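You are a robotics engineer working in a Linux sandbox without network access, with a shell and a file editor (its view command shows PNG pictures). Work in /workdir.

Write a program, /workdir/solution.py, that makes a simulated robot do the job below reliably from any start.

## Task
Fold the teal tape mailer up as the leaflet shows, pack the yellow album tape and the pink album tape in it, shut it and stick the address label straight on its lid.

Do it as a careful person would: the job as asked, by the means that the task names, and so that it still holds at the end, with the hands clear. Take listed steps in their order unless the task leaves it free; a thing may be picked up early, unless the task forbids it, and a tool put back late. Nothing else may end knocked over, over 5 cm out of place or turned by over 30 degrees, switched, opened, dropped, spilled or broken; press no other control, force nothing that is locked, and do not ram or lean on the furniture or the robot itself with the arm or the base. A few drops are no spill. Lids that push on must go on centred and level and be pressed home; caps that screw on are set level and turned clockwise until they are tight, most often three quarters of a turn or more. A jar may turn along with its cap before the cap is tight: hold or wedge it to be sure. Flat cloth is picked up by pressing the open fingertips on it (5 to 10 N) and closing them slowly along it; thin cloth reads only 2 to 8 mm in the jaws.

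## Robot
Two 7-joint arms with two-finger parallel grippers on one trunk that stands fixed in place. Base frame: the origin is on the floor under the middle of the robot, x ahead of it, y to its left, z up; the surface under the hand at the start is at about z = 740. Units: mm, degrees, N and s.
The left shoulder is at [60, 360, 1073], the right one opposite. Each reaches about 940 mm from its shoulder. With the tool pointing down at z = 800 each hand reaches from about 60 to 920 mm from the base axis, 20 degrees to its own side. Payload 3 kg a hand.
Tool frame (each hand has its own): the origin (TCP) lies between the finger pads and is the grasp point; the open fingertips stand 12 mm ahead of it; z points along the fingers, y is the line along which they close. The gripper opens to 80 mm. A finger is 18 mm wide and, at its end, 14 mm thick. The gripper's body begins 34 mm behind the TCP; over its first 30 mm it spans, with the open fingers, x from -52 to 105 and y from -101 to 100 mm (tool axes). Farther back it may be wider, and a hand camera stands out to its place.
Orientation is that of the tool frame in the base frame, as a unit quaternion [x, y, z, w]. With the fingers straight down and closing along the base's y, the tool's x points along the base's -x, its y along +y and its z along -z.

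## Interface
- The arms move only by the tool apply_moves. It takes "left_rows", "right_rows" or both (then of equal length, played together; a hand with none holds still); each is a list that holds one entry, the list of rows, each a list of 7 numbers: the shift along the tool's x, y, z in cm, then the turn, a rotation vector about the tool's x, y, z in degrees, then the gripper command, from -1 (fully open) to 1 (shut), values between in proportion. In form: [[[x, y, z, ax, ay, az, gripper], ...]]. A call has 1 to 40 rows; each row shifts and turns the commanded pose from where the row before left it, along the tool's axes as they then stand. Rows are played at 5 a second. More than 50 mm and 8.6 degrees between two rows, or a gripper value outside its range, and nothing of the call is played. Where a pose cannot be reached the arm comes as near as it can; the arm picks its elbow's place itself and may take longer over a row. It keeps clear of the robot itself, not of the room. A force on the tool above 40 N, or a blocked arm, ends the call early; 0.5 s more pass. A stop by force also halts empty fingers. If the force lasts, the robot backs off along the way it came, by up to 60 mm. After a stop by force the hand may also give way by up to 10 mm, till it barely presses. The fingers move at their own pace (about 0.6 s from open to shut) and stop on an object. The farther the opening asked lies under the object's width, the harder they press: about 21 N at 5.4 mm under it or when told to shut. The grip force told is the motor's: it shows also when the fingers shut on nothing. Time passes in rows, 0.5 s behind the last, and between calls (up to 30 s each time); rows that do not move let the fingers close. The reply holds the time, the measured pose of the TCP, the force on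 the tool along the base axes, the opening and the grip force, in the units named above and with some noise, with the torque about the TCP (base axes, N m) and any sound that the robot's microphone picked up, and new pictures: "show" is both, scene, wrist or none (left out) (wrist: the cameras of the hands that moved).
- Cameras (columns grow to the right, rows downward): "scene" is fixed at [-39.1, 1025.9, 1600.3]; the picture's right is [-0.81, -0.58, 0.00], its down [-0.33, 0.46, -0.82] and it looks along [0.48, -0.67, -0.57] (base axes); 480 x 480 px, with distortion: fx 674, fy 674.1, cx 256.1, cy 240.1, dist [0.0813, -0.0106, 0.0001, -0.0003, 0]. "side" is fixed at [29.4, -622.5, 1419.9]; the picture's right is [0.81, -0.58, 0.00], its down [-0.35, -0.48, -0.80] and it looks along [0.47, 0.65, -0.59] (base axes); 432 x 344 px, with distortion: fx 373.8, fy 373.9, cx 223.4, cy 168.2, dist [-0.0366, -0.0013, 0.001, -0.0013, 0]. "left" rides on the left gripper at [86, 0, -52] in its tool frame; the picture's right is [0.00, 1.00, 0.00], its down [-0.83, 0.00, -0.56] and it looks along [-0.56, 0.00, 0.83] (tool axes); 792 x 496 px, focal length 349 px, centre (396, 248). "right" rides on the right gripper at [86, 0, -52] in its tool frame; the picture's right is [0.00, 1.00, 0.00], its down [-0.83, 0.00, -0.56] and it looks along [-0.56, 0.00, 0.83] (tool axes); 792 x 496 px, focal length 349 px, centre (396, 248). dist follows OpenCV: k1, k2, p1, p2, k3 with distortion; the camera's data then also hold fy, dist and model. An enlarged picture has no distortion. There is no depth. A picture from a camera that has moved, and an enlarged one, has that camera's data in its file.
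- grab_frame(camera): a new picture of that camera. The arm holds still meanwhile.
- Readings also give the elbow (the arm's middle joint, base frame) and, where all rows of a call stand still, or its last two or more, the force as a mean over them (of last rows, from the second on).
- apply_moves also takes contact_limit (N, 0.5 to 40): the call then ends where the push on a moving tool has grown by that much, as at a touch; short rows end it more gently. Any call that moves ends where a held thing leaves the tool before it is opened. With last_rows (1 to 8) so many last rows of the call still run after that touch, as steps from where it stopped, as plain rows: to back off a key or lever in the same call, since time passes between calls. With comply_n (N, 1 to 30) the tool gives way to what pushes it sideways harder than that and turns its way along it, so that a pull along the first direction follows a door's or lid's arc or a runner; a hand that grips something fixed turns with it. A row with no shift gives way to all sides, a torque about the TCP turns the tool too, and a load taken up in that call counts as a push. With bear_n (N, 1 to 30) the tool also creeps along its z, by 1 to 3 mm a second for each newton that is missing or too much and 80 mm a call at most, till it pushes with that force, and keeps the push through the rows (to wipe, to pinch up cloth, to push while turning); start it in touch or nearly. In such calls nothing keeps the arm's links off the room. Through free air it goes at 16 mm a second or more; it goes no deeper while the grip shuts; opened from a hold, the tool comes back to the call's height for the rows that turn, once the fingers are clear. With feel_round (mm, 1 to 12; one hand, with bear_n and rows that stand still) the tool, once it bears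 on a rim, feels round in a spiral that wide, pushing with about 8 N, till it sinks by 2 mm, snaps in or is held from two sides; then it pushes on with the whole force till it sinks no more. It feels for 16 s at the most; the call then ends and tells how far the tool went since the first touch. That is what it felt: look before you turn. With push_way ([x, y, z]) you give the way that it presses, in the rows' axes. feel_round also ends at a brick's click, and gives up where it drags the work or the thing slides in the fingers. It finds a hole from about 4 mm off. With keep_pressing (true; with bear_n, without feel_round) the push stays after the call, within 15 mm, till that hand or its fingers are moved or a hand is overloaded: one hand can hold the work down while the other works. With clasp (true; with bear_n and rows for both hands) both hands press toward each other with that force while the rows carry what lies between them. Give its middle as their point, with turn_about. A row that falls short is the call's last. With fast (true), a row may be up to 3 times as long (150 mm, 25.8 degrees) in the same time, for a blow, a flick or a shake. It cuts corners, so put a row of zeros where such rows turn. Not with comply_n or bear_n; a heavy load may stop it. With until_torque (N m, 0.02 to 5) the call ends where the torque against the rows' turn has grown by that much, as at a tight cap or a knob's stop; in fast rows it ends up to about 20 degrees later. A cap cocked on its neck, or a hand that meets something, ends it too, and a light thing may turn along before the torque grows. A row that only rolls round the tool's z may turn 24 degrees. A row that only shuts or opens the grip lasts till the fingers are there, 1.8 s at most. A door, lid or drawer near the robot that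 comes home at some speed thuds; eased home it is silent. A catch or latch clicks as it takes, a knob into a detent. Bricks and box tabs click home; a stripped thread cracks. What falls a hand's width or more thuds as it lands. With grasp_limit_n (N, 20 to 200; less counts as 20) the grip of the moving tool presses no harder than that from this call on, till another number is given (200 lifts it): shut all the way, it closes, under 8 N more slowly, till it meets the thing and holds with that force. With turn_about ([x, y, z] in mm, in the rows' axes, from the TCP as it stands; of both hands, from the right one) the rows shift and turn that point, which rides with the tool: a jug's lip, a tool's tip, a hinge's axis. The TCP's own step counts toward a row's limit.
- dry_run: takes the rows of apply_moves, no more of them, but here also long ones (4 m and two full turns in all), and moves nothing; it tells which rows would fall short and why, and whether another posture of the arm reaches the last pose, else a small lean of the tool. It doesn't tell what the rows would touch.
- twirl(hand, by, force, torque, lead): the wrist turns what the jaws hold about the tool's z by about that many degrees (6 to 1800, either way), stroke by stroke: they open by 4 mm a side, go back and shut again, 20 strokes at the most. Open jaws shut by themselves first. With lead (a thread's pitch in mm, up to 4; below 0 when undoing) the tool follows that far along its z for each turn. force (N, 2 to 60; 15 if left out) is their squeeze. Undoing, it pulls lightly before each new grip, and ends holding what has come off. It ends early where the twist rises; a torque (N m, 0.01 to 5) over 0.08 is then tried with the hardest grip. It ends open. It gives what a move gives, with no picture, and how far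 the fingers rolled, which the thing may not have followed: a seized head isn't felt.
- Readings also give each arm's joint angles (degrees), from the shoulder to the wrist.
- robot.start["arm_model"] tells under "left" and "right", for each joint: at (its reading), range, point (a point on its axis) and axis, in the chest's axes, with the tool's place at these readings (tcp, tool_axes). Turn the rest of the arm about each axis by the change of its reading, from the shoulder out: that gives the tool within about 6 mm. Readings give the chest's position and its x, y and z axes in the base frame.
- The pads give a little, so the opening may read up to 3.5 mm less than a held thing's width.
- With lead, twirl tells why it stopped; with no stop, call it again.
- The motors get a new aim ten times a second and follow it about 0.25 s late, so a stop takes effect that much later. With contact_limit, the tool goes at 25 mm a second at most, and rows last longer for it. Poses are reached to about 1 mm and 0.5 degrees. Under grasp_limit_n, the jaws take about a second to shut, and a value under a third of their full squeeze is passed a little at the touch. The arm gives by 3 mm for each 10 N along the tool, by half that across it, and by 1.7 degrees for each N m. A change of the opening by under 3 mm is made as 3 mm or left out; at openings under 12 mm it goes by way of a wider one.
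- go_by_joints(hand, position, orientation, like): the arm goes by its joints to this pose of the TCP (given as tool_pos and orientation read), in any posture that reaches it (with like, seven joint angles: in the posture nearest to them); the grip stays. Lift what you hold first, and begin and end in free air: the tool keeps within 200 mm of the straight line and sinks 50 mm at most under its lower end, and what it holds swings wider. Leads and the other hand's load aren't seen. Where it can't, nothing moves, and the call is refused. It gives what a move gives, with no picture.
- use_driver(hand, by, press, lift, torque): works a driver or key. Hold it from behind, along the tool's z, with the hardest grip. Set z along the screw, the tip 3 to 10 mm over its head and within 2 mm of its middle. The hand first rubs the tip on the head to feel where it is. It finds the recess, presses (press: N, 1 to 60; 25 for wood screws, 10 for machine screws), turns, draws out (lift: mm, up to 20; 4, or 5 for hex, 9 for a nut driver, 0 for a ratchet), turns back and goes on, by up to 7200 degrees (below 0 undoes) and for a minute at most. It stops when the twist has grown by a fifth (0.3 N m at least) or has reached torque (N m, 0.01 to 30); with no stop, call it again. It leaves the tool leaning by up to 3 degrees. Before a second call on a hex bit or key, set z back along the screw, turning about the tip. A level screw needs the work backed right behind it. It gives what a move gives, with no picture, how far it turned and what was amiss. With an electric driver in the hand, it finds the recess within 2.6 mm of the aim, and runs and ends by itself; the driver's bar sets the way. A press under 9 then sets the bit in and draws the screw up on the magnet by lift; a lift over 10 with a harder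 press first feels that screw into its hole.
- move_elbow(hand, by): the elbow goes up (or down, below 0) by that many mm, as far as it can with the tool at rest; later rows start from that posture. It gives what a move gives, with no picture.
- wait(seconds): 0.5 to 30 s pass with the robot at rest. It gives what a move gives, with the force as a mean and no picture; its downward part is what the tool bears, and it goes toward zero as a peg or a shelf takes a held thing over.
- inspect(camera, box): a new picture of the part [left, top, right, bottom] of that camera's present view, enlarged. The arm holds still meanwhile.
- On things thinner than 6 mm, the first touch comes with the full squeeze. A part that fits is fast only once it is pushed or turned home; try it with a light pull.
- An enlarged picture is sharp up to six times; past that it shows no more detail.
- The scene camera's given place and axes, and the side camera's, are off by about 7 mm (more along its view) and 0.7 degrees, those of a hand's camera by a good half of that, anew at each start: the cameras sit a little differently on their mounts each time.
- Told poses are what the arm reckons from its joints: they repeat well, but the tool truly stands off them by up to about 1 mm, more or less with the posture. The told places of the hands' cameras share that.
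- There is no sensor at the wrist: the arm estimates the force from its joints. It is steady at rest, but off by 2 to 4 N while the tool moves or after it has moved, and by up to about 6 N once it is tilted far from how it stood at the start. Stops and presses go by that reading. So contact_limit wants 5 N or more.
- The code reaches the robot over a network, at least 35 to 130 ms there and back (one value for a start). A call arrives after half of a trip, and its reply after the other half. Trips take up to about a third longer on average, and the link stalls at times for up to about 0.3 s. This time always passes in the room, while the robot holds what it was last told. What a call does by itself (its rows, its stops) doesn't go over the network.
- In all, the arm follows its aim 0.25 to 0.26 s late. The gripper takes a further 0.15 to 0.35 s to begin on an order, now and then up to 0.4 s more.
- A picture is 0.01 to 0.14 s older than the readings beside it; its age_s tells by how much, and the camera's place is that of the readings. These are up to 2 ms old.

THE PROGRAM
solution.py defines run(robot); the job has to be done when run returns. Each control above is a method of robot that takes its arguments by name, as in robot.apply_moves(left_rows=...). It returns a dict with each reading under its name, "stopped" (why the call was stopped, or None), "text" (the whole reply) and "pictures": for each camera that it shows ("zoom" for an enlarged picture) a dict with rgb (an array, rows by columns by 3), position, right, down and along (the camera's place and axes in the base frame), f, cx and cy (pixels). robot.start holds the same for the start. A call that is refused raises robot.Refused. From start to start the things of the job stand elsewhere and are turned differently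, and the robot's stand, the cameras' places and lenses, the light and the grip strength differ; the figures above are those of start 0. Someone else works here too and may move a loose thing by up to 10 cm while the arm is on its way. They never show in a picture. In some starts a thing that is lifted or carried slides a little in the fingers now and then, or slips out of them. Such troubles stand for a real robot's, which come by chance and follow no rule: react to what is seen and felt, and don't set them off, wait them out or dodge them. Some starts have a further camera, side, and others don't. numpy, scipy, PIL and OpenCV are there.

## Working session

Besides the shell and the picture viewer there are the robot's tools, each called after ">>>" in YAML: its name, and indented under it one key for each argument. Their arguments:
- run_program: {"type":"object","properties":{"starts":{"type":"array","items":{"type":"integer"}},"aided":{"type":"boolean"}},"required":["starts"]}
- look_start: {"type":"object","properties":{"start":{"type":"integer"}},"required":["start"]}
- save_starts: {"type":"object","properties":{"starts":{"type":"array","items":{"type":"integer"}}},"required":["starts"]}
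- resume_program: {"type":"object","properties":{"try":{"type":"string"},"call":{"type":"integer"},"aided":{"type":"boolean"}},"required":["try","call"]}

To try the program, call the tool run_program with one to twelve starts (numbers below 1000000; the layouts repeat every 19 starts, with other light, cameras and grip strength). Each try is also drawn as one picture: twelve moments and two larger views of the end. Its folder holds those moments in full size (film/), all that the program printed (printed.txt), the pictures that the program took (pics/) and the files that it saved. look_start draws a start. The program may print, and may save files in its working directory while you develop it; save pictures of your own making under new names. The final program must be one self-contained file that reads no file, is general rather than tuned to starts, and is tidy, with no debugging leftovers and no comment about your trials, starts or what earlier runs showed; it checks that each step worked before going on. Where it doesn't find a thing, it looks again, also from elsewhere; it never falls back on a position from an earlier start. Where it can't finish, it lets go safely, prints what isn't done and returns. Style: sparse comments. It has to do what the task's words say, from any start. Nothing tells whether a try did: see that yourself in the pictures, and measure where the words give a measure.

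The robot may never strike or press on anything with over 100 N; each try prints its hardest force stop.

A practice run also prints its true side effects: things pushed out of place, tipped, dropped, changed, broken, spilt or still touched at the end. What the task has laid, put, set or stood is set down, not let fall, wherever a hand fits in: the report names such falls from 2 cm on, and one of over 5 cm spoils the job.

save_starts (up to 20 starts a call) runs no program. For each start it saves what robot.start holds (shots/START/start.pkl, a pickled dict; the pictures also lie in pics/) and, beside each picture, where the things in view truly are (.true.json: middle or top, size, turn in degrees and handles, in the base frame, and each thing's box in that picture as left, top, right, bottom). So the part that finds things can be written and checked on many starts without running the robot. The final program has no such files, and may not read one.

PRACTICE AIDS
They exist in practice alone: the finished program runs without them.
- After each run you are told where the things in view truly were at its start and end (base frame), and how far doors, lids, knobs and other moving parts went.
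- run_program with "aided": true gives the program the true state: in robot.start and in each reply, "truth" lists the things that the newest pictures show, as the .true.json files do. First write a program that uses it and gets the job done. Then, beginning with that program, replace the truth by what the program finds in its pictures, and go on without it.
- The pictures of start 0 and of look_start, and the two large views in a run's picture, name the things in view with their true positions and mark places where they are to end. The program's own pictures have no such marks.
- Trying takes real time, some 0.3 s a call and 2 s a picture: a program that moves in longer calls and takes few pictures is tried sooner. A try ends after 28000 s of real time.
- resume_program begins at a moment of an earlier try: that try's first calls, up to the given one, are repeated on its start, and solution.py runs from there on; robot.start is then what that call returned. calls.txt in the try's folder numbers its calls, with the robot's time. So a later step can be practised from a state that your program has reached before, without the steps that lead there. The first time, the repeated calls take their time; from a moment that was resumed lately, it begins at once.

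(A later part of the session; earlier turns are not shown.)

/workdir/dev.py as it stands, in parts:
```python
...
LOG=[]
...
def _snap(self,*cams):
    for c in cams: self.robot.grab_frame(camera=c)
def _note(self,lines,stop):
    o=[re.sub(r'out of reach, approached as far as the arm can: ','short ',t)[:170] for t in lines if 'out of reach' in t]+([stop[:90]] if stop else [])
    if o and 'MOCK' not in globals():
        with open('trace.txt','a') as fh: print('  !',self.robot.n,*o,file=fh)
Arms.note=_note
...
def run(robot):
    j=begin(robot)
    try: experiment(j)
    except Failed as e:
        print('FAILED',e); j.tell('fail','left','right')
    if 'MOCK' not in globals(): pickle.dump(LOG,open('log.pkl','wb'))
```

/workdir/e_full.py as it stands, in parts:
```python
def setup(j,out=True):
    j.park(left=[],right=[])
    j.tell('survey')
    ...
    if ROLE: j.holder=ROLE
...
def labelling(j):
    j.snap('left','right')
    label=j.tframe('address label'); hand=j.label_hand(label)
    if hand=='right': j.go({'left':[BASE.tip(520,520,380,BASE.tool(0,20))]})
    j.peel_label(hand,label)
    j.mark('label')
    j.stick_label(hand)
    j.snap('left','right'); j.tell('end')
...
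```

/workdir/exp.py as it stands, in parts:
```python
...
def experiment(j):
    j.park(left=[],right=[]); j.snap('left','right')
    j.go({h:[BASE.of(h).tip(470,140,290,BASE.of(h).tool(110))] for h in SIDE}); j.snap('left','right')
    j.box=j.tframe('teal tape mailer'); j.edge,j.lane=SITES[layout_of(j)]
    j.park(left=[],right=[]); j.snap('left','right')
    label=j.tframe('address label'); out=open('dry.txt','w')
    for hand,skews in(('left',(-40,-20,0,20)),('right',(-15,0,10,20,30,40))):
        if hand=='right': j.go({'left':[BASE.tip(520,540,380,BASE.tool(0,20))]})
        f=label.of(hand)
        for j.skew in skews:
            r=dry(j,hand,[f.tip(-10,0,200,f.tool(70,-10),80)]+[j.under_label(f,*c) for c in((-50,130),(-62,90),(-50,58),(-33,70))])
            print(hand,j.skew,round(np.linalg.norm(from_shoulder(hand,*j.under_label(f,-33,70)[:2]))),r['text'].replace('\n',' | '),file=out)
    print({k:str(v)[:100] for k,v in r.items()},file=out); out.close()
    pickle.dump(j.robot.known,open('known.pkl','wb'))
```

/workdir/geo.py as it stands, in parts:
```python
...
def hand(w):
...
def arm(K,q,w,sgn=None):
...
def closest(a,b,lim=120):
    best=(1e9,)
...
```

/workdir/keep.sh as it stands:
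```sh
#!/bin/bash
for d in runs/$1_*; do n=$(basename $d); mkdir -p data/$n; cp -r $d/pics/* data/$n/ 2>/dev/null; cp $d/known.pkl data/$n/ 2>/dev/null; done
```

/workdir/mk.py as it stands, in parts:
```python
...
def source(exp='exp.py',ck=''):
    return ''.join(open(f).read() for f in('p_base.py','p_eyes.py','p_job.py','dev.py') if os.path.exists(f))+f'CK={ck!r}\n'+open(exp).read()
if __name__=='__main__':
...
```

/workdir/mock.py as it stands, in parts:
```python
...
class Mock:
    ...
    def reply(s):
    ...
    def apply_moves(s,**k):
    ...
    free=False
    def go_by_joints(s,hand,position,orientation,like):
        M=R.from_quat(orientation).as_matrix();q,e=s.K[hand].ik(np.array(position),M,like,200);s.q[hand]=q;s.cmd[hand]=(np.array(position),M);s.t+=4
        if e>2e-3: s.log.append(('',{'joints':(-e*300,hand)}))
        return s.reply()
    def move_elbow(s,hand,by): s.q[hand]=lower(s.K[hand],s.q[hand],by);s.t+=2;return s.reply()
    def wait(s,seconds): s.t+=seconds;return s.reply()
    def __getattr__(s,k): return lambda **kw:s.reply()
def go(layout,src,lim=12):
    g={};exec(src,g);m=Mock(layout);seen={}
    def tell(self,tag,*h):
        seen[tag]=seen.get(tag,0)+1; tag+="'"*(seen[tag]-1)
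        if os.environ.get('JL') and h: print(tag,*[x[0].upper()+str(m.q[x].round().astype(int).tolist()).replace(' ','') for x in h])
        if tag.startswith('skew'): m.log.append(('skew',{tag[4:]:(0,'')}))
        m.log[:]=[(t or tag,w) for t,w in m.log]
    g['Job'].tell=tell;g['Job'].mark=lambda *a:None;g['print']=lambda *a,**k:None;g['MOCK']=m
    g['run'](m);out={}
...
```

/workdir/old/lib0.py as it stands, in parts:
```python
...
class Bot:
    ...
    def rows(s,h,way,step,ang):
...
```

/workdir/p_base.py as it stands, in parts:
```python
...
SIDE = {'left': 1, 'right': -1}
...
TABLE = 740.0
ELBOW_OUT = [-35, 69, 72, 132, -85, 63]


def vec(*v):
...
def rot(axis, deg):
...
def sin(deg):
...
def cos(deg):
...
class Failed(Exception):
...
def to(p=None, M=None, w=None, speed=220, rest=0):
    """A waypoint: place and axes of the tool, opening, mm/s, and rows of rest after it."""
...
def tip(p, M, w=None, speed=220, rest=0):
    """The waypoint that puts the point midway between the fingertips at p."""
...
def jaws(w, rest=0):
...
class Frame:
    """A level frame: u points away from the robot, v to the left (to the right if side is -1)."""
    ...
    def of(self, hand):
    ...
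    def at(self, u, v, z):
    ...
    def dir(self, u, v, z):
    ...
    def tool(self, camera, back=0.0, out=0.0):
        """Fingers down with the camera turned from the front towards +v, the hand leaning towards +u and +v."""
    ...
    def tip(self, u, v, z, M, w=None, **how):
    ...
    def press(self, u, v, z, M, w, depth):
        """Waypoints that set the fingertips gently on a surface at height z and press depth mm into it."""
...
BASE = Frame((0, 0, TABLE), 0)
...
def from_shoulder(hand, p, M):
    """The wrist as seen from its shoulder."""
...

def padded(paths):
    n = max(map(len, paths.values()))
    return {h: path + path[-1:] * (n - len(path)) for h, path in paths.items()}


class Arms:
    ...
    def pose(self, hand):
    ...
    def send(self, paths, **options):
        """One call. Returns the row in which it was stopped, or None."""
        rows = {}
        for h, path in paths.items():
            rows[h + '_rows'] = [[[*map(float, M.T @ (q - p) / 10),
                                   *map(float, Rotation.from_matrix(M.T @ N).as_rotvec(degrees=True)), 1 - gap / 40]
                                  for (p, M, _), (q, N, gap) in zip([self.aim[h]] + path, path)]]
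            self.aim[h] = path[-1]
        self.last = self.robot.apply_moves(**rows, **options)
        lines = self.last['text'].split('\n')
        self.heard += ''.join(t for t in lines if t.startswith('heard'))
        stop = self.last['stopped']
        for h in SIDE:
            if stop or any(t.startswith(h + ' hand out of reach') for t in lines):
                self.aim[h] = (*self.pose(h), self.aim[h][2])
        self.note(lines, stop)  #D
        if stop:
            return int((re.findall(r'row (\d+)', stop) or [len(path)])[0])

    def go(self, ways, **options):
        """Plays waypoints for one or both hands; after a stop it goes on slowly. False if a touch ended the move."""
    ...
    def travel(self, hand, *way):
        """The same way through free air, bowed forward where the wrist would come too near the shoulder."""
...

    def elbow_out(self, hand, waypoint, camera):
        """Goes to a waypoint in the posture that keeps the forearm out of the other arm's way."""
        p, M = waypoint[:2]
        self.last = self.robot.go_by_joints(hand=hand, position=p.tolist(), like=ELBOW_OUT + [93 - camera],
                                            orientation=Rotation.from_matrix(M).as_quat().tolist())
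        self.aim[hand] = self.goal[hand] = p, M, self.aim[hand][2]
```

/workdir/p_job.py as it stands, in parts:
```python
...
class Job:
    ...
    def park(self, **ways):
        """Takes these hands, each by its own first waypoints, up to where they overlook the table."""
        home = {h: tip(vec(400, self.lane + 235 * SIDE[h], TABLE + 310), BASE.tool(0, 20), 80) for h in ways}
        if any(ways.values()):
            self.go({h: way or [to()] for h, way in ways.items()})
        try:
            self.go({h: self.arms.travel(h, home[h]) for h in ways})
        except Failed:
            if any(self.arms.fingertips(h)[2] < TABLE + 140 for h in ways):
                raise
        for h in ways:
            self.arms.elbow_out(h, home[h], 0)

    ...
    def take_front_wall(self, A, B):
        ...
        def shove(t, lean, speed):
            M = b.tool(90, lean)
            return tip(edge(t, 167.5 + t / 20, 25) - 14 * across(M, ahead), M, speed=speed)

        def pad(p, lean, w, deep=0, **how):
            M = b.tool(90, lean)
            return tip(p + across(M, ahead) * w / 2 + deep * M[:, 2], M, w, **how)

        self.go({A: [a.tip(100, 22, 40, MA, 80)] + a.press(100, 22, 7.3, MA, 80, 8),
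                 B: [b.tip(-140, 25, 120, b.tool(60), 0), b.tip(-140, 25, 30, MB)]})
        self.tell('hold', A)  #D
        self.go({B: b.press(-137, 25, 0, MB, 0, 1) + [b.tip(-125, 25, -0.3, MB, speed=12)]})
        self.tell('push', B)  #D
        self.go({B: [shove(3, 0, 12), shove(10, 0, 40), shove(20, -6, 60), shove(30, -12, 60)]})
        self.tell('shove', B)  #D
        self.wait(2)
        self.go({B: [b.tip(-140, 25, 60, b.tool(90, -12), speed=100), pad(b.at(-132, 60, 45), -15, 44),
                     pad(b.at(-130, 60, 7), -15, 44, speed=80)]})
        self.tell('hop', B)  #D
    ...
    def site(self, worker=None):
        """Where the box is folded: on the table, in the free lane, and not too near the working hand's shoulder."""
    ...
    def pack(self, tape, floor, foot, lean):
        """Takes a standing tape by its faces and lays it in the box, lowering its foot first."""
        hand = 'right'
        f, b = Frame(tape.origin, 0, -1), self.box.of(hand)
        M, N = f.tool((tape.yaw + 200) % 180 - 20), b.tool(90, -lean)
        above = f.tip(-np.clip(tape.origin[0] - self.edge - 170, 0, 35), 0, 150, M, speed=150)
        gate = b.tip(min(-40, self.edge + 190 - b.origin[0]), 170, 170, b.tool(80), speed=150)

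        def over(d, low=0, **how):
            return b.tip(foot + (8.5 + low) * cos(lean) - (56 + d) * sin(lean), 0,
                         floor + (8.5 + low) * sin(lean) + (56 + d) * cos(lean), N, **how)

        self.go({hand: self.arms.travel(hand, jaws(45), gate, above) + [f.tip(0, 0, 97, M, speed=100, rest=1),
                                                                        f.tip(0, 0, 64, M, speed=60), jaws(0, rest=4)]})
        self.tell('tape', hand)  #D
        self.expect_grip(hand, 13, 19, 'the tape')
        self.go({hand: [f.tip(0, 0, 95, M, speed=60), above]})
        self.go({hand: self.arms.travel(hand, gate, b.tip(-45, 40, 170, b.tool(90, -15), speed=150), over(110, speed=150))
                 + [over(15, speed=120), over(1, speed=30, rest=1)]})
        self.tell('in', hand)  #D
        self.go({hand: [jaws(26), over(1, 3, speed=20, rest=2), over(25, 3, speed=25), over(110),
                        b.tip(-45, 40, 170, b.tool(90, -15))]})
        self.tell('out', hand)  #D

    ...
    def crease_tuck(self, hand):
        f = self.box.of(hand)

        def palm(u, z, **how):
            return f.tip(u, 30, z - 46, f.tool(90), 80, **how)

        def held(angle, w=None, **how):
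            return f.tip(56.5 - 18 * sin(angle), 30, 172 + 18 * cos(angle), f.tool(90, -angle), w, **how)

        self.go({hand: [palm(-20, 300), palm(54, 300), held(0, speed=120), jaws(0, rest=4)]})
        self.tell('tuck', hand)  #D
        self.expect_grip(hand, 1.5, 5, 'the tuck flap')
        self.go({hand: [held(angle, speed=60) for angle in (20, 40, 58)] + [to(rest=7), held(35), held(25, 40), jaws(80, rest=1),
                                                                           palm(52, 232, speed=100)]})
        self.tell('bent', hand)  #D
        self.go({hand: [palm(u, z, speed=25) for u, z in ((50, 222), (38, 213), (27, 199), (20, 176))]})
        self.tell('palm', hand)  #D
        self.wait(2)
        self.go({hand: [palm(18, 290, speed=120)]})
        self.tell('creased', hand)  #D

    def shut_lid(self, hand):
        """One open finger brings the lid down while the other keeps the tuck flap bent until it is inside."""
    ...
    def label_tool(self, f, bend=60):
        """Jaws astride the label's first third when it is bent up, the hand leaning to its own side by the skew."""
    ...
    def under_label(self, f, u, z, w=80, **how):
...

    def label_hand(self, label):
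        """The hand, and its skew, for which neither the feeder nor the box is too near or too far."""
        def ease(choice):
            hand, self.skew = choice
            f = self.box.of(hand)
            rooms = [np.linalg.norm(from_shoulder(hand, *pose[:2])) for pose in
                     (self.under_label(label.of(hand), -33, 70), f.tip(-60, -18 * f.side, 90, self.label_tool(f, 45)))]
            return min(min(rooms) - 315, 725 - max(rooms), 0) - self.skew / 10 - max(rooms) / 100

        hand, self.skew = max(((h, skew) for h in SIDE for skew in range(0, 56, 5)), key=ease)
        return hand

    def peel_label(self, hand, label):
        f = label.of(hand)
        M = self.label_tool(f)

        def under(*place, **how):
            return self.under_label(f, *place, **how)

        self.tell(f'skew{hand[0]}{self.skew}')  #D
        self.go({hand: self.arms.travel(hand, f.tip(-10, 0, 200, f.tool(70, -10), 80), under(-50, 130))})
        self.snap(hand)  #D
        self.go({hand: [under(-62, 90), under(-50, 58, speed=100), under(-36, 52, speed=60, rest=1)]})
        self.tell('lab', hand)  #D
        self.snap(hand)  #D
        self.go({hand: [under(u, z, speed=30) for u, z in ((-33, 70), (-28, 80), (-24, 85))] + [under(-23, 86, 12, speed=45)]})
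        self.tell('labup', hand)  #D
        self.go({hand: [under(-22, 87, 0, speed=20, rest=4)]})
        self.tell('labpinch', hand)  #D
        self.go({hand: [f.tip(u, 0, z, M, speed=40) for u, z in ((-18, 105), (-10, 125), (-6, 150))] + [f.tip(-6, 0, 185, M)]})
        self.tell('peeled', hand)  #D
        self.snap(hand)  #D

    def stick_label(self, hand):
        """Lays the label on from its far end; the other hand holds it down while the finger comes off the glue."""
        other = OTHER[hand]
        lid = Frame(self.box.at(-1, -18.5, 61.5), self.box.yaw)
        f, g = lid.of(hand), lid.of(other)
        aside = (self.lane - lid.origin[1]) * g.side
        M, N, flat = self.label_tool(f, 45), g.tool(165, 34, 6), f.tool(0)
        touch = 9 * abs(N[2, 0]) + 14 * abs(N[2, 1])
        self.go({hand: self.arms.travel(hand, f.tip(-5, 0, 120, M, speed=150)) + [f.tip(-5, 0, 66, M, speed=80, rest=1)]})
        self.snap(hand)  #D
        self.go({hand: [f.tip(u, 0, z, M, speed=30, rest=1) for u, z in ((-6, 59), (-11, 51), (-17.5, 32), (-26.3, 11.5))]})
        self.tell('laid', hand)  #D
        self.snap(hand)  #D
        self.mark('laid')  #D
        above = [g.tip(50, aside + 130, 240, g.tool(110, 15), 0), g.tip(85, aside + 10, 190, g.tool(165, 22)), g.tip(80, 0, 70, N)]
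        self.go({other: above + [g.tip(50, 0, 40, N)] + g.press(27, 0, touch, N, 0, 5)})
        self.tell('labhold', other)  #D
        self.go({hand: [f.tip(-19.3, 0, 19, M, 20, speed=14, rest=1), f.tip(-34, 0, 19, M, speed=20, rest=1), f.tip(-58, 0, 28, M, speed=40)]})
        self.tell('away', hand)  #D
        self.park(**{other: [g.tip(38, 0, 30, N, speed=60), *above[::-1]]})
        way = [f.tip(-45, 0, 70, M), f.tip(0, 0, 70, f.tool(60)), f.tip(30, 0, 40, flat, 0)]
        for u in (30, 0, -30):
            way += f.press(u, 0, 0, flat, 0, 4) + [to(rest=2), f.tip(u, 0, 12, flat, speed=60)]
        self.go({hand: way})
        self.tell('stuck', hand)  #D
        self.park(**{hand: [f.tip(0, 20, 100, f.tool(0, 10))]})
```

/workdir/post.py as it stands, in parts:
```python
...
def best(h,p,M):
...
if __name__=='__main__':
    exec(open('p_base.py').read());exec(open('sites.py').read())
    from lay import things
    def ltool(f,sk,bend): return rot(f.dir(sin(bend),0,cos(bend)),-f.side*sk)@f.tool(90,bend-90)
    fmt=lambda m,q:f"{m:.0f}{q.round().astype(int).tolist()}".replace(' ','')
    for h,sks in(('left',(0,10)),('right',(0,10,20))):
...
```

View /workdir/v/a.png

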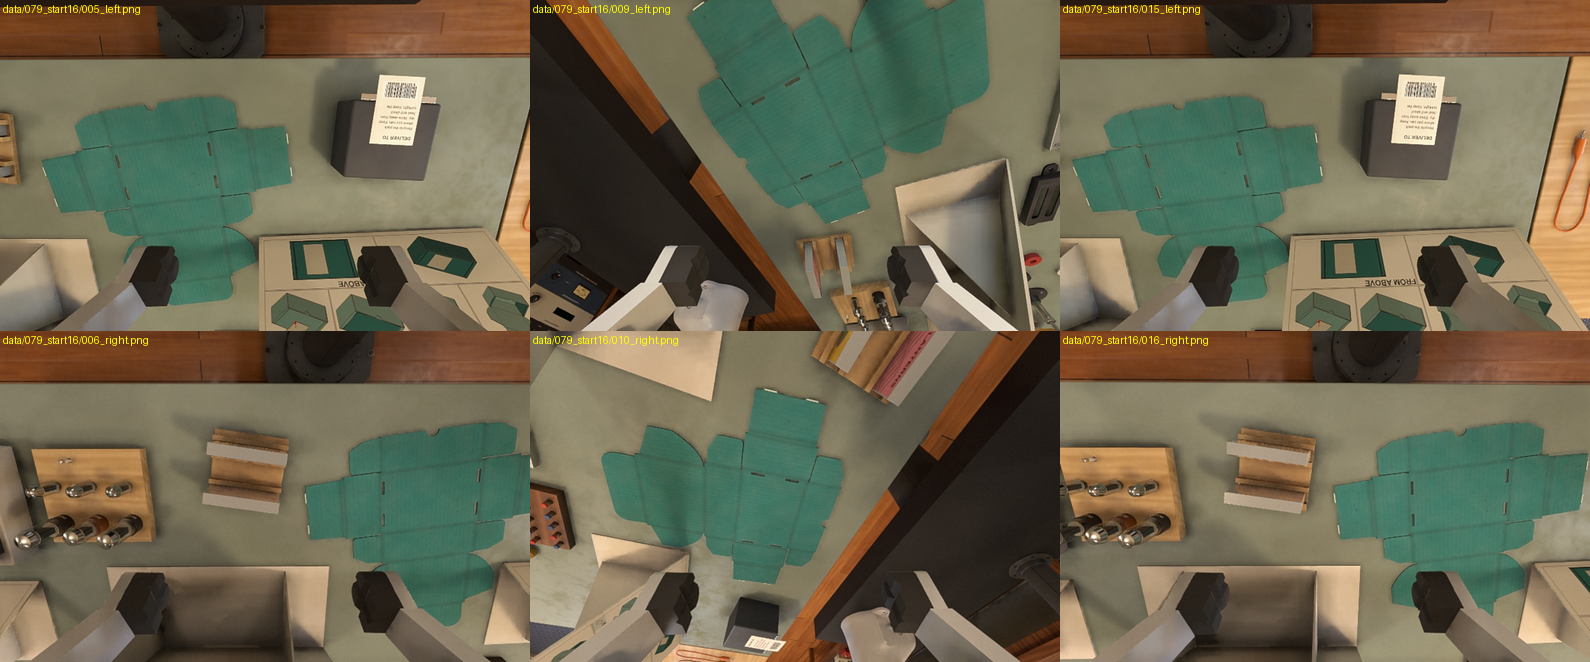

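```bash
cd /workdir && cat > /tmp/p2.py <<'E'
import sys; sys.path.insert(0,'/workdir')
from post import *
exec(open('p_base.py').read())
def ltool(f,sk,bend): return rot(f.dir(sin(bend),0,cos(bend)),-f.side*sk)@f.tool(90,bend-90)
fmt=lambda m,q:f"{m:.0f}{q.round().astype(int).tolist()}".replace(' ','')
for sk in (25,35):
  for bend in (45,55):
    for x,y,yaw in((421,20,0),(421,70,0),(440,20,0),(421,20,-15),(421,20,-25)):
        b=Frame((x,y,740),yaw);f=Frame(b.at(-1,-18.5,61.5),yaw).of('right');print('lay',sk,bend,x,y,yaw,fmt(*best('right',*f.tip(-34,0,19,ltool(f,sk,bend))[:2])),fmt(*best('right',*f.tip(-58,0,28,ltool(f,sk,bend))[:2])))
E
python3 /tmp/p2.py
```

```text
lay 25 45 421 20 0 15[-23,37,65,149,-149,47,66] 18[-22,31,67,152,-146,46,70]
lay 25 45 421 70 0 21[-7,33,56,142,-143,44,69] 24[-4,28,56,144,-140,44,73]
lay 25 45 440 20 0 14[-27,41,65,147,-150,47,61] 16[-25,35,67,150,-148,46,65]
lay 25 45 421 20 -15 30[39,16,15,144,-129,38,89] 28[56,13,1,146,-125,36,90]
lay 25 45 421 20 -25 32[54,17,3,142,-113,39,87] 31[80,16,-20,143,-107,35,88]
lay 25 55 421 20 0 23[-36,53,70,148,-141,45,46] 24[-33,43,72,150,-140,41,55]
lay 25 55 421 70 0 27[-22,47,66,141,-137,42,52] 29[-20,42,67,143,-135,41,57]
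lay 25 55 440 20 0 23[-36,54,69,145,-141,43,44] 24[-37,52,72,149,-140,45,46]
lay 25 55 421 20 -15 32[19,18,29,142,-130,29,86] 30[32,14,20,144,-126,27,88]
lay 25 55 421 20 -25 33[34,17,17,141,-116,31,86] 32[56,14,-1,142,-111,28,87]
lay 35 45 421 20 0 -1[0,0,0,0,0,0,0] 1[-36,50,70,153,-163,48,60]
lay 35 45 421 70 0 4[-26,53,66,144,-160,48,59] 6[-21,43,66,147,-158,47,68]
lay 35 45 440 20 0 -1[0,0,0,0,0,0,0] 1[-42,61,70,152,-163,49,48]
lay 35 45 421 20 -15 17[5,22,45,148,-147,46,93] 21[9,18,44,150,-143,46,95]
lay 35 45 421 20 -25 28[9,23,45,146,-133,52,91] 27[15,20,43,147,-129,51,92]
lay 35 55 421 20 0 11[-51,81,69,150,-153,48,25] 11[-49,75,70,153,-153,48,32]
lay 35 55 421 70 0 13[-36,71,69,143,-151,46,39] 14[-34,65,71,146,-150,46,45]
lay 35 55 440 20 0 12[-52,86,68,147,-152,48,19] 12[-51,80,70,151,-152,48,25]
lay 35 55 421 20 -15 17[-25,41,66,148,-147,45,75] 20[-25,38,69,150,-144,47,77]
lay 35 55 421 20 -25 28[-5,27,54,145,-136,44,91] 27[-4,24,57,147,-132,44,91]
```

```bash
cd /workdir && python3 - <<'E'
s=open('p_base.py').read()
s=s.replace("ELBOW_OUT = [-35, 69, 72, 132, -85, 63]\n","""ELBOW_OUT = [-35, 69, 72, 132, -85, 63, 93]
AT_FEEDER = {'left': [-105, 50, 66, 154, -115, 20, -40], 'right': [60, 60, 15, 70, -60, 38, 20]}
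OVER_LID = [5, 28, 45, 142, -130, 42, 70]
""")
s=s.replace('''def padded(paths):''','''def rows(start, path):
    return [[[*map(float, M.T @ (q - p) / 10), *map(float, Rotation.from_matrix(M.T @ N).as_rotvec(degrees=True)), 1 - gap / 40]
             for (p, M, _), (q, N, gap) in zip([start] + path, path)]]


def padded(paths):''')
a=s.index("        rows = {}\n"); b=s.index("        lines = self.last['text']")
s=s[:a]+'''        self.last = self.robot.apply_moves(**{h + '_rows': rows(self.aim[h], path) for h, path in paths.items()}, **options)
        self.aim.update({h: path[-1] for h, path in paths.items()})
'''+s[b:]
s=s.replace("or [len(path)])[0])","or [min(map(len, paths.values()))])[0])")
a=s.index("    def elbow_out")
s=s[:a]+'''    def shortfall(self, hand, way):
        """What the robot has against these waypoints; nothing if it reaches them all."""
        text = self.robot.dry_run(**{hand + '_rows': rows(self.aim[hand], [(p, M, 80) for p, M, *_ in way])})['text']
        return text if 'fall short' in text else ''

    def swing(self, hand, waypoint, like):
        """Goes to a waypoint by the joints, into the posture nearest to like."""
        p, M = waypoint[:2]
        try:
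            self.last = self.robot.go_by_joints(hand=hand, position=p.tolist(), like=like,
                                                orientation=Rotation.from_matrix(M).as_quat().tolist())
        except self.robot.Refused:
            return False
        arrived = np.linalg.norm(self.pose(hand)[0] - p) < 5
        self.aim[hand] = self.goal[hand] = (*((p, M) if arrived else self.pose(hand)), self.aim[hand][2])
        return arrived

'''
open('p_base.py','w').write(s)
s=open('p_job.py').read()
s=s.replace("self.arms.elbow_out(h, home[h], 0)","self.arms.swing(h, home[h], ELBOW_OUT)")
a=s.index("    def label_hand"); b=s.index("        self.go({hand: [under(-62, 90)")
s=s[:a]+'''    def reach_label(self, label):
        """Brings the hand that is best placed for it over the label: the left one, unless that stands too near its shoulder."""
        def strain(choice):
            hand, self.skew = choice
            room = np.linalg.norm(from_shoulder(hand, *self.under_label(label.of(hand), -33, 70)[:2]))
            return self.skew + max(300 - room, room - 720, 0) / 2

        for hand, self.skew in sorted(((h, skew) for h in SIDE for skew in range(0, 36, 5)), key=strain)[:8]:
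            f = label.of(hand)
            way = [self.under_label(f, u, z) for u, z in ((-45, 135), (-57, 85), (-50, 58), (-33, 70), (-6, 150), (-50, 58))]
            if 'no clear posture' in self.arms.shortfall(hand, way):
                continue
            if hand == 'right':
                self.go({'left': [BASE.tip(480, 680, 380, BASE.tool(0, 20))]})
            first = [to(way[0][0] + 60 * Z - 50 * way[0][1][:, 2] * (hand == 'right'), way[0][1])]
            if not self.arms.shortfall(hand, first + way):
                self.go({hand: first + way[:1]})
                return hand
            if self.arms.swing(hand, way[0], AT_FEEDER[hand]) and not self.arms.shortfall(hand, way):
                self.tell('swung', hand)  #D
                return hand
            self.park(left=[], right=[])
        raise Failed('the label is out of reach')

    def peel_label(self, hand, label):
        f = label.of(hand)
        M = self.label_tool(f)

        def under(*place, **how):
            return self.under_label(f, *place, **how)

        self.tell(f'skew{hand[0]}{self.skew}', hand)  #D
        self.snap(hand)  #D
'''+s[b:]
s=s.replace("[under(-62, 90), under(-50, 58, speed=100)","[under(-57, 85), under(-50, 58, speed=100)")
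s=s.replace(" + [f.tip(-6, 0, 185, M)]})"," + [f.tip(-6, 0, 170, M)]})")
s=s.replace("""        self.go({hand: self.arms.travel(hand, f.tip(-5, 0, 120, M, speed=150)) + [f.tip(-5, 0, 66, M, speed=80, rest=1)]})
""","""        if not self.arms.swing(hand, f.tip(-5, 0, 140, M), OVER_LID):
            self.go({hand: self.arms.travel(hand, f.tip(-5, 0, 140, M, speed=150))})
        self.park(**{other: []})
        self.go({hand: [f.tip(-5, 0, 66, M, speed=80, rest=1)]})
""")
open('p_job.py','w').write(s)
s=open('e_full.py').read()
s=s.replace("""hand=j.label_hand(label)
    if hand=='right': j.go({'left':[BASE.tip(520,520,380,BASE.tool(0,20))]})
""","hand=j.reach_label(label)\n")
open('e_full.py','w').write(s)
s=open('mock.py').read()
a=s.index("    def go_by_joints"); b=s.index("    def move_elbow")
s=s[:a]+'''    def go_by_joints(s,hand,position,orientation,like):
        K=s.K[hand];M=R.from_quat(orientation).as_matrix();q,e=K.ik(np.array(position),M,like,200);worst={}
        if e>2e-3: s.log.append(('',{'joints':(-e*300,hand)}))
        if np.abs(q-s.q[hand]).max()>25:
            o='left' if hand=='right' else 'right';B=arm(s.K[o],s.q[o],s.w[o])
            for t in np.linspace(.1,.9,7):
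                A=arm(K,s.q[hand]+t*(q-s.q[hand]),s.w[hand])
                for n,c in [(n,closest(A,{n:P},30)) for n,P in s.O.items()]+[('arms',closest(A,B,40))]:
                    if len(c)>1 and c[0]<worst.get('J'+hand[0]+':'+n,(1e9,))[0]: worst['J'+hand[0]+':'+n]=(c[0],c[1])
            s.log.append(('',worst))
        s.q[hand]=q;s.cmd[hand]=(np.array(position),M);s.t+=4
        return s.reply()
    def dry_run(s,**k):
        r=s.reply();r['text']='fall short' if os.environ.get('SWING') and len(next(iter(k.values()))[0])==7 else '';return r
'''+s[b:]
open('mock.py','w').write(s)
E
cat sites.py e_full.py > exp.py; for sw in "" 1; do SWING=$sw LIM=8 ONLY="skew skewl0 skewr0 skewr20 skewl15 swung lab labup labpinch peeled laid labhold away stuck end closed tray steady" python3 mock.py exp.py 2>&1 | tail -40| cut -c1-250; done
```

```text
steady' | R j7 [16x 0]; L j7 [9:8 14:4 15:2]
skew | l0  [11x 0]; l15  [3]; r0  [4 5 9 14 15]; r20  [8 16]
lab | nearL  [0:4 13:-6 17:-32 18:7]; L j4 [17:7]
labpinch | nearL  [0:7 13:-3 17:-28]
peeled | nearL  [0:7 13:-3 17:-28]
labhold | R j2 [0:8 1:6 6:8 11:6 12:5 17:6 18:8]; R:pickup l6 [3 11:4 17:4]; L j2 [4:6 9:7 14:5 15:5]
skewl15 | L j2 [3]
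laid | Jl:labelfe f+ [3]
stuck | R:pickup l6 [3 11:7 17:7]
steady | L j7 [9:3 14 15]
skewl0 | nearL  [13:3 17:-23]; L j4 [17:5]
labup | nearL  [13:1 17:-25]
end | Jr:pickup l6 [15]
steady' | R j7 [16x 0]; L j7 [9:8 14:4 15:2]
skew | l0  [11x 0]; l15  [3]; r0  [4 5 9 14 15]; r20  [8 16]
lab | nearL  [0:4 13:-6 17:-32 18:7]; L j4 [3:7]
labpinch | nearL  [0:7 13:-3 17:-28]
peeled | nearL  [0:7 13:-3 17:-28]
labhold | R j2 [0:8 1:6 6:8 11:6 12:5 17:6 18:8]; R:pickup l6 [3 11:4 17:4]; L j2 [4:6 9:7 14:5 15:5]
laid | Jl:labelfe f+ [3]
stuck | R:pickup l6 [3 11:7 17:7]
steady | L j7 [9:3 14 15]
labup | nearL  [13:1 17:-25]
swung | Jr:labelfe f+ [14:5]
end | Jr:pickup l6 [15]
```

```bash
cd /workdir && sed -i 's/g.tool(165, 34, 6)/g.tool(*PRESS[:3])/; s/g.press(27, 0, touch/g.press(PRESS[3], 0, touch/' p_job.py && cat > /tmp/e.py <<'E'
def experiment(j):
    setup(j); j.park(left=[],right=[]); x=j.site().origin[0]
    j.box=Frame((x,max(min(j.lane,20),j.rack[1]+300,-45),TABLE),0); labelling(j)
E
cat sites.py e_full.py /tmp/e.py > exp.py; for P in 165,34,6,27 165,26,-5,30 180,30,-8,30 170,24,0,32 180,22,-5,32; do echo $P; SET="PRESS=($P)" LIM=25 ONLY="labhold away stuck" python3 mock.py exp.py 3 11 17 8 16 15 12 0 2>&1 | tr ';' '\n' | grep -E 'arms|pickup|mailer|reach' | tr '\n' ';' | cut -c1-500; echo; done
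```

```text
165,34,6,27
 R:pickup l6 [3 11:4 17:4]; arms body-blk [3:19 11:13 17:13 12:13 0:13]; arms blk-body [8:17 16:17 15:13];away | arms body-blk [3:24 11:19 17:19 12:19 0:19]; arms blk-body [8:22 16:22 15:19];stuck | R:pickup l6 [3 11:7 17:7]; arms l6-body [12:19];

165,26,-5,30
 arms body-blk [3:6 11:5 17:5 12:5 0:5]; arms blk-body [8:5 16:5 15:4];away | arms body-blk [3:11 11:9 17:9 12:9 0:9]; arms blk-body [8:9 16:9 15:9];stuck | arms l6-body [12:19];

180,30,-8,30
 R:pickup l5 [3:23]; arms body-blk [3:8 11:14 17:14 12:14 0:14]; arms blk-body [8:5 16:5 15:14];away | arms body-blk [3:13 11:18 17:18 12:18 0:18]; arms blk-body [8:10 16:10 15:18];stuck | arms l6-body [12:19];

170,24,0,32
 R:pickup l6 [3:22]; arms body-blk [3:7 11:5 17:5 12:5 0:5]; arms blk-body [8:5 16:5 15:5];away | arms body-blk [3:11 11:10 17:10 12:10 0:10]; arms blk-body [8:9 16:9 15:10];stuck | arms l6-body [12:19];

180,22,-5,32
 arms body-blk [3 11:6 17:6 12:6 0:6]; arms blk-body [8 16 15:5];away | arms body-blk [3:6 11:10 17:10 12:10 0:10]; arms blk-body [8:4 16:4 15:10];stuck | arms l6-body [12:19];
```

```bash
cd /workdir && for P in 180,33,-6,31 150,32,-8,31 195,33,-5,31 170,32,-6,31; do echo $P; SET="PRESS=($P)" LIM=25 ONLY="labhold" python3 mock.py exp.py 3 11 8 15 12 2>&1 | tr ';' '\n' | grep -E 'arms|pickup|mailer|reach|j[0-9]' | tr '\n' ';' | cut -c1-500; echo; done
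```

```text
180,33,-6,31
labhold | R j2 [3:15 11:14 12:12]; R:pickup l5 [3:16]; arms body-blk [3:13 11:19 12:19]; R:pickup l6 [11:23]; L j2 [8:15 15:13]; arms blk-body [8:10 15:19];

150,32,-8,31
labhold | arms body-blk [3:9 11:12 12:12]; R:pickup l5 [3:23]; R j2 [11:23 12:19]; L j2 [8:24 15:22]; arms blk-body [8:8 15:12];

195,33,-5,31
labhold | R j2 [3:13 11:12 12:10]; R:pickup l5 [3:18]; arms body-blk [3:12 11:15 12:15]; R:pickup l6 [11:21]; L j2 [8:13 15:11]; arms blk-body [8:12 15:15];

170,32,-6,31
labhold | R j2 [3:19 11:16 12:14]; R:pickup l5 [3:20]; arms body-blk [3:14 11:14 12:14]; L j2 [8:18 15:16]; arms blk-body [8:12 15:14];
```

```bash
cd /workdir && sed -i 's/g.tool(\*PRESS\[:3\])/g.tool(175, 33, -6)/; s/g.press(PRESS\[3\], 0, touch/g.press(30, 0, touch/; s/g.tool(165, 22)/g.tool(175, 22)/' p_job.py && python3 - <<'E'
s=open('p_job.py').read()
s=s.replace("vec(400, self.lane + 235 * SIDE[h], TABLE + 310)","vec(395, self.lane + 235 * SIDE[h], TABLE + 325)")
s=s.replace("""        self.go({A: [a.tip(100, 22, 40, MA, 80)] + a.press(100, 22, 7.3, MA, 80, 8),
                 B: [b.tip(-140, 25, 120, b.tool(60), 0), b.tip(-140, 25, 30, MB)]})
""","""        self.go({A: [a.tip(100, 22, 90, MA, 80)], B: [b.tip(-140, 25, 120, b.tool(60), 0), b.tip(-140, 25, 80, MB)]})
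        self.snap(A, B)  #D
        self.go({A: [a.tip(100, 22, 40, MA, 80)] + a.press(100, 22, 7.3, MA, 80, 8), B: [b.tip(-140, 25, 30, MB)]})
""")
s=s.replace("""        self.go({hand: self.arms.travel(hand, jaws(45), gate, above) + [f.tip(0, 0, 97, M, speed=100, rest=1),
                                                                        f.tip(0, 0, 64, M, speed=60), jaws(0, rest=4)]})
""","""        self.go({hand: self.arms.travel(hand, jaws(45), gate, above)})
        self.snap(hand)  #D
        self.go({hand: [f.tip(0, 0, 97, M, speed=100, rest=1)]})
        self.snap(hand)  #D
        self.go({hand: [f.tip(0, 0, 64, M, speed=60), jaws(0, rest=4)]})
        self.snap(hand)  #D
""")
s=s.replace("""over(110, speed=150))
                 + [over(15, speed=120), over(1, speed=30, rest=1)]})
""","""over(110, speed=150))})
        self.snap(hand, 'left')  #D
        self.go({hand: [over(15, speed=120), over(1, speed=30, rest=1)]})
""")
s=s.replace("""        self.tell('creased', hand)  #D
""","""        self.tell('creased', hand)  #D
        self.snap(hand)  #D
""")
open('p_job.py','w').write(s)
s=open('dev.py').read()
s=s.replace("""    for c in cams: self.robot.grab_frame(camera=c)
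""","""    for c in cams:
        self.robot.grab_frame(camera=c)
        if 'MOCK' not in globals():
            SNAPS.append(dict(n=self.robot.n,cam=c,known=dict(self.robot.known),truth=self.robot.truth,box=self.box and (self.box.origin,self.box.yaw),pose=self.arms.pose(c),line=__import__('sys')._getframe(1).f_code.co_name))
""").replace("LOG=[]\n","LOG=[];SNAPS=[]\n").replace("pickle.dump(LOG,open('log.pkl','wb'))","pickle.dump(LOG,open('log.pkl','wb')); pickle.dump(SNAPS,open('snaps.pkl','wb'))")
open('dev.py','w').write(s)
s=open('e_full.py').read()
s=s.replace("""    j.park(left=[],right=[])
    j.tell('survey')
""","""    j.park(left=[],right=[]); j.snap('left','right')
    j.tell('survey')
    j.go({h:[BASE.of(h).tip(470,140,290,BASE.of(h).tool(110))] for h in SIDE}); j.snap('left','right')
    j.park(left=[],right=[])
""")
open('e_full.py','w').write(s)
E
sed -i 's/cp $d\/known.pkl/cp $d\/known.pkl $d\/snaps.pkl/' keep.sh
cat sites.py e_full.py > exp.py; LIM=3 python3 mock.py exp.py 7 16 3 14 2>&1 | tail -20 | cut -c1-200; python3 mk.py
```

```text
wing | R j2 [7:2]
bent | arms body-body [7 16 3 14]
skew | l0  [7]; r20  [16]; l15  [3]; r0  [14]
steady' | R j7 [16 3]
lean | R j7 [16:0 3:1]
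skewl15 | L j2 [3]
laid | Jl:labelfe f+ [3]
steady | L j7 [14]
```

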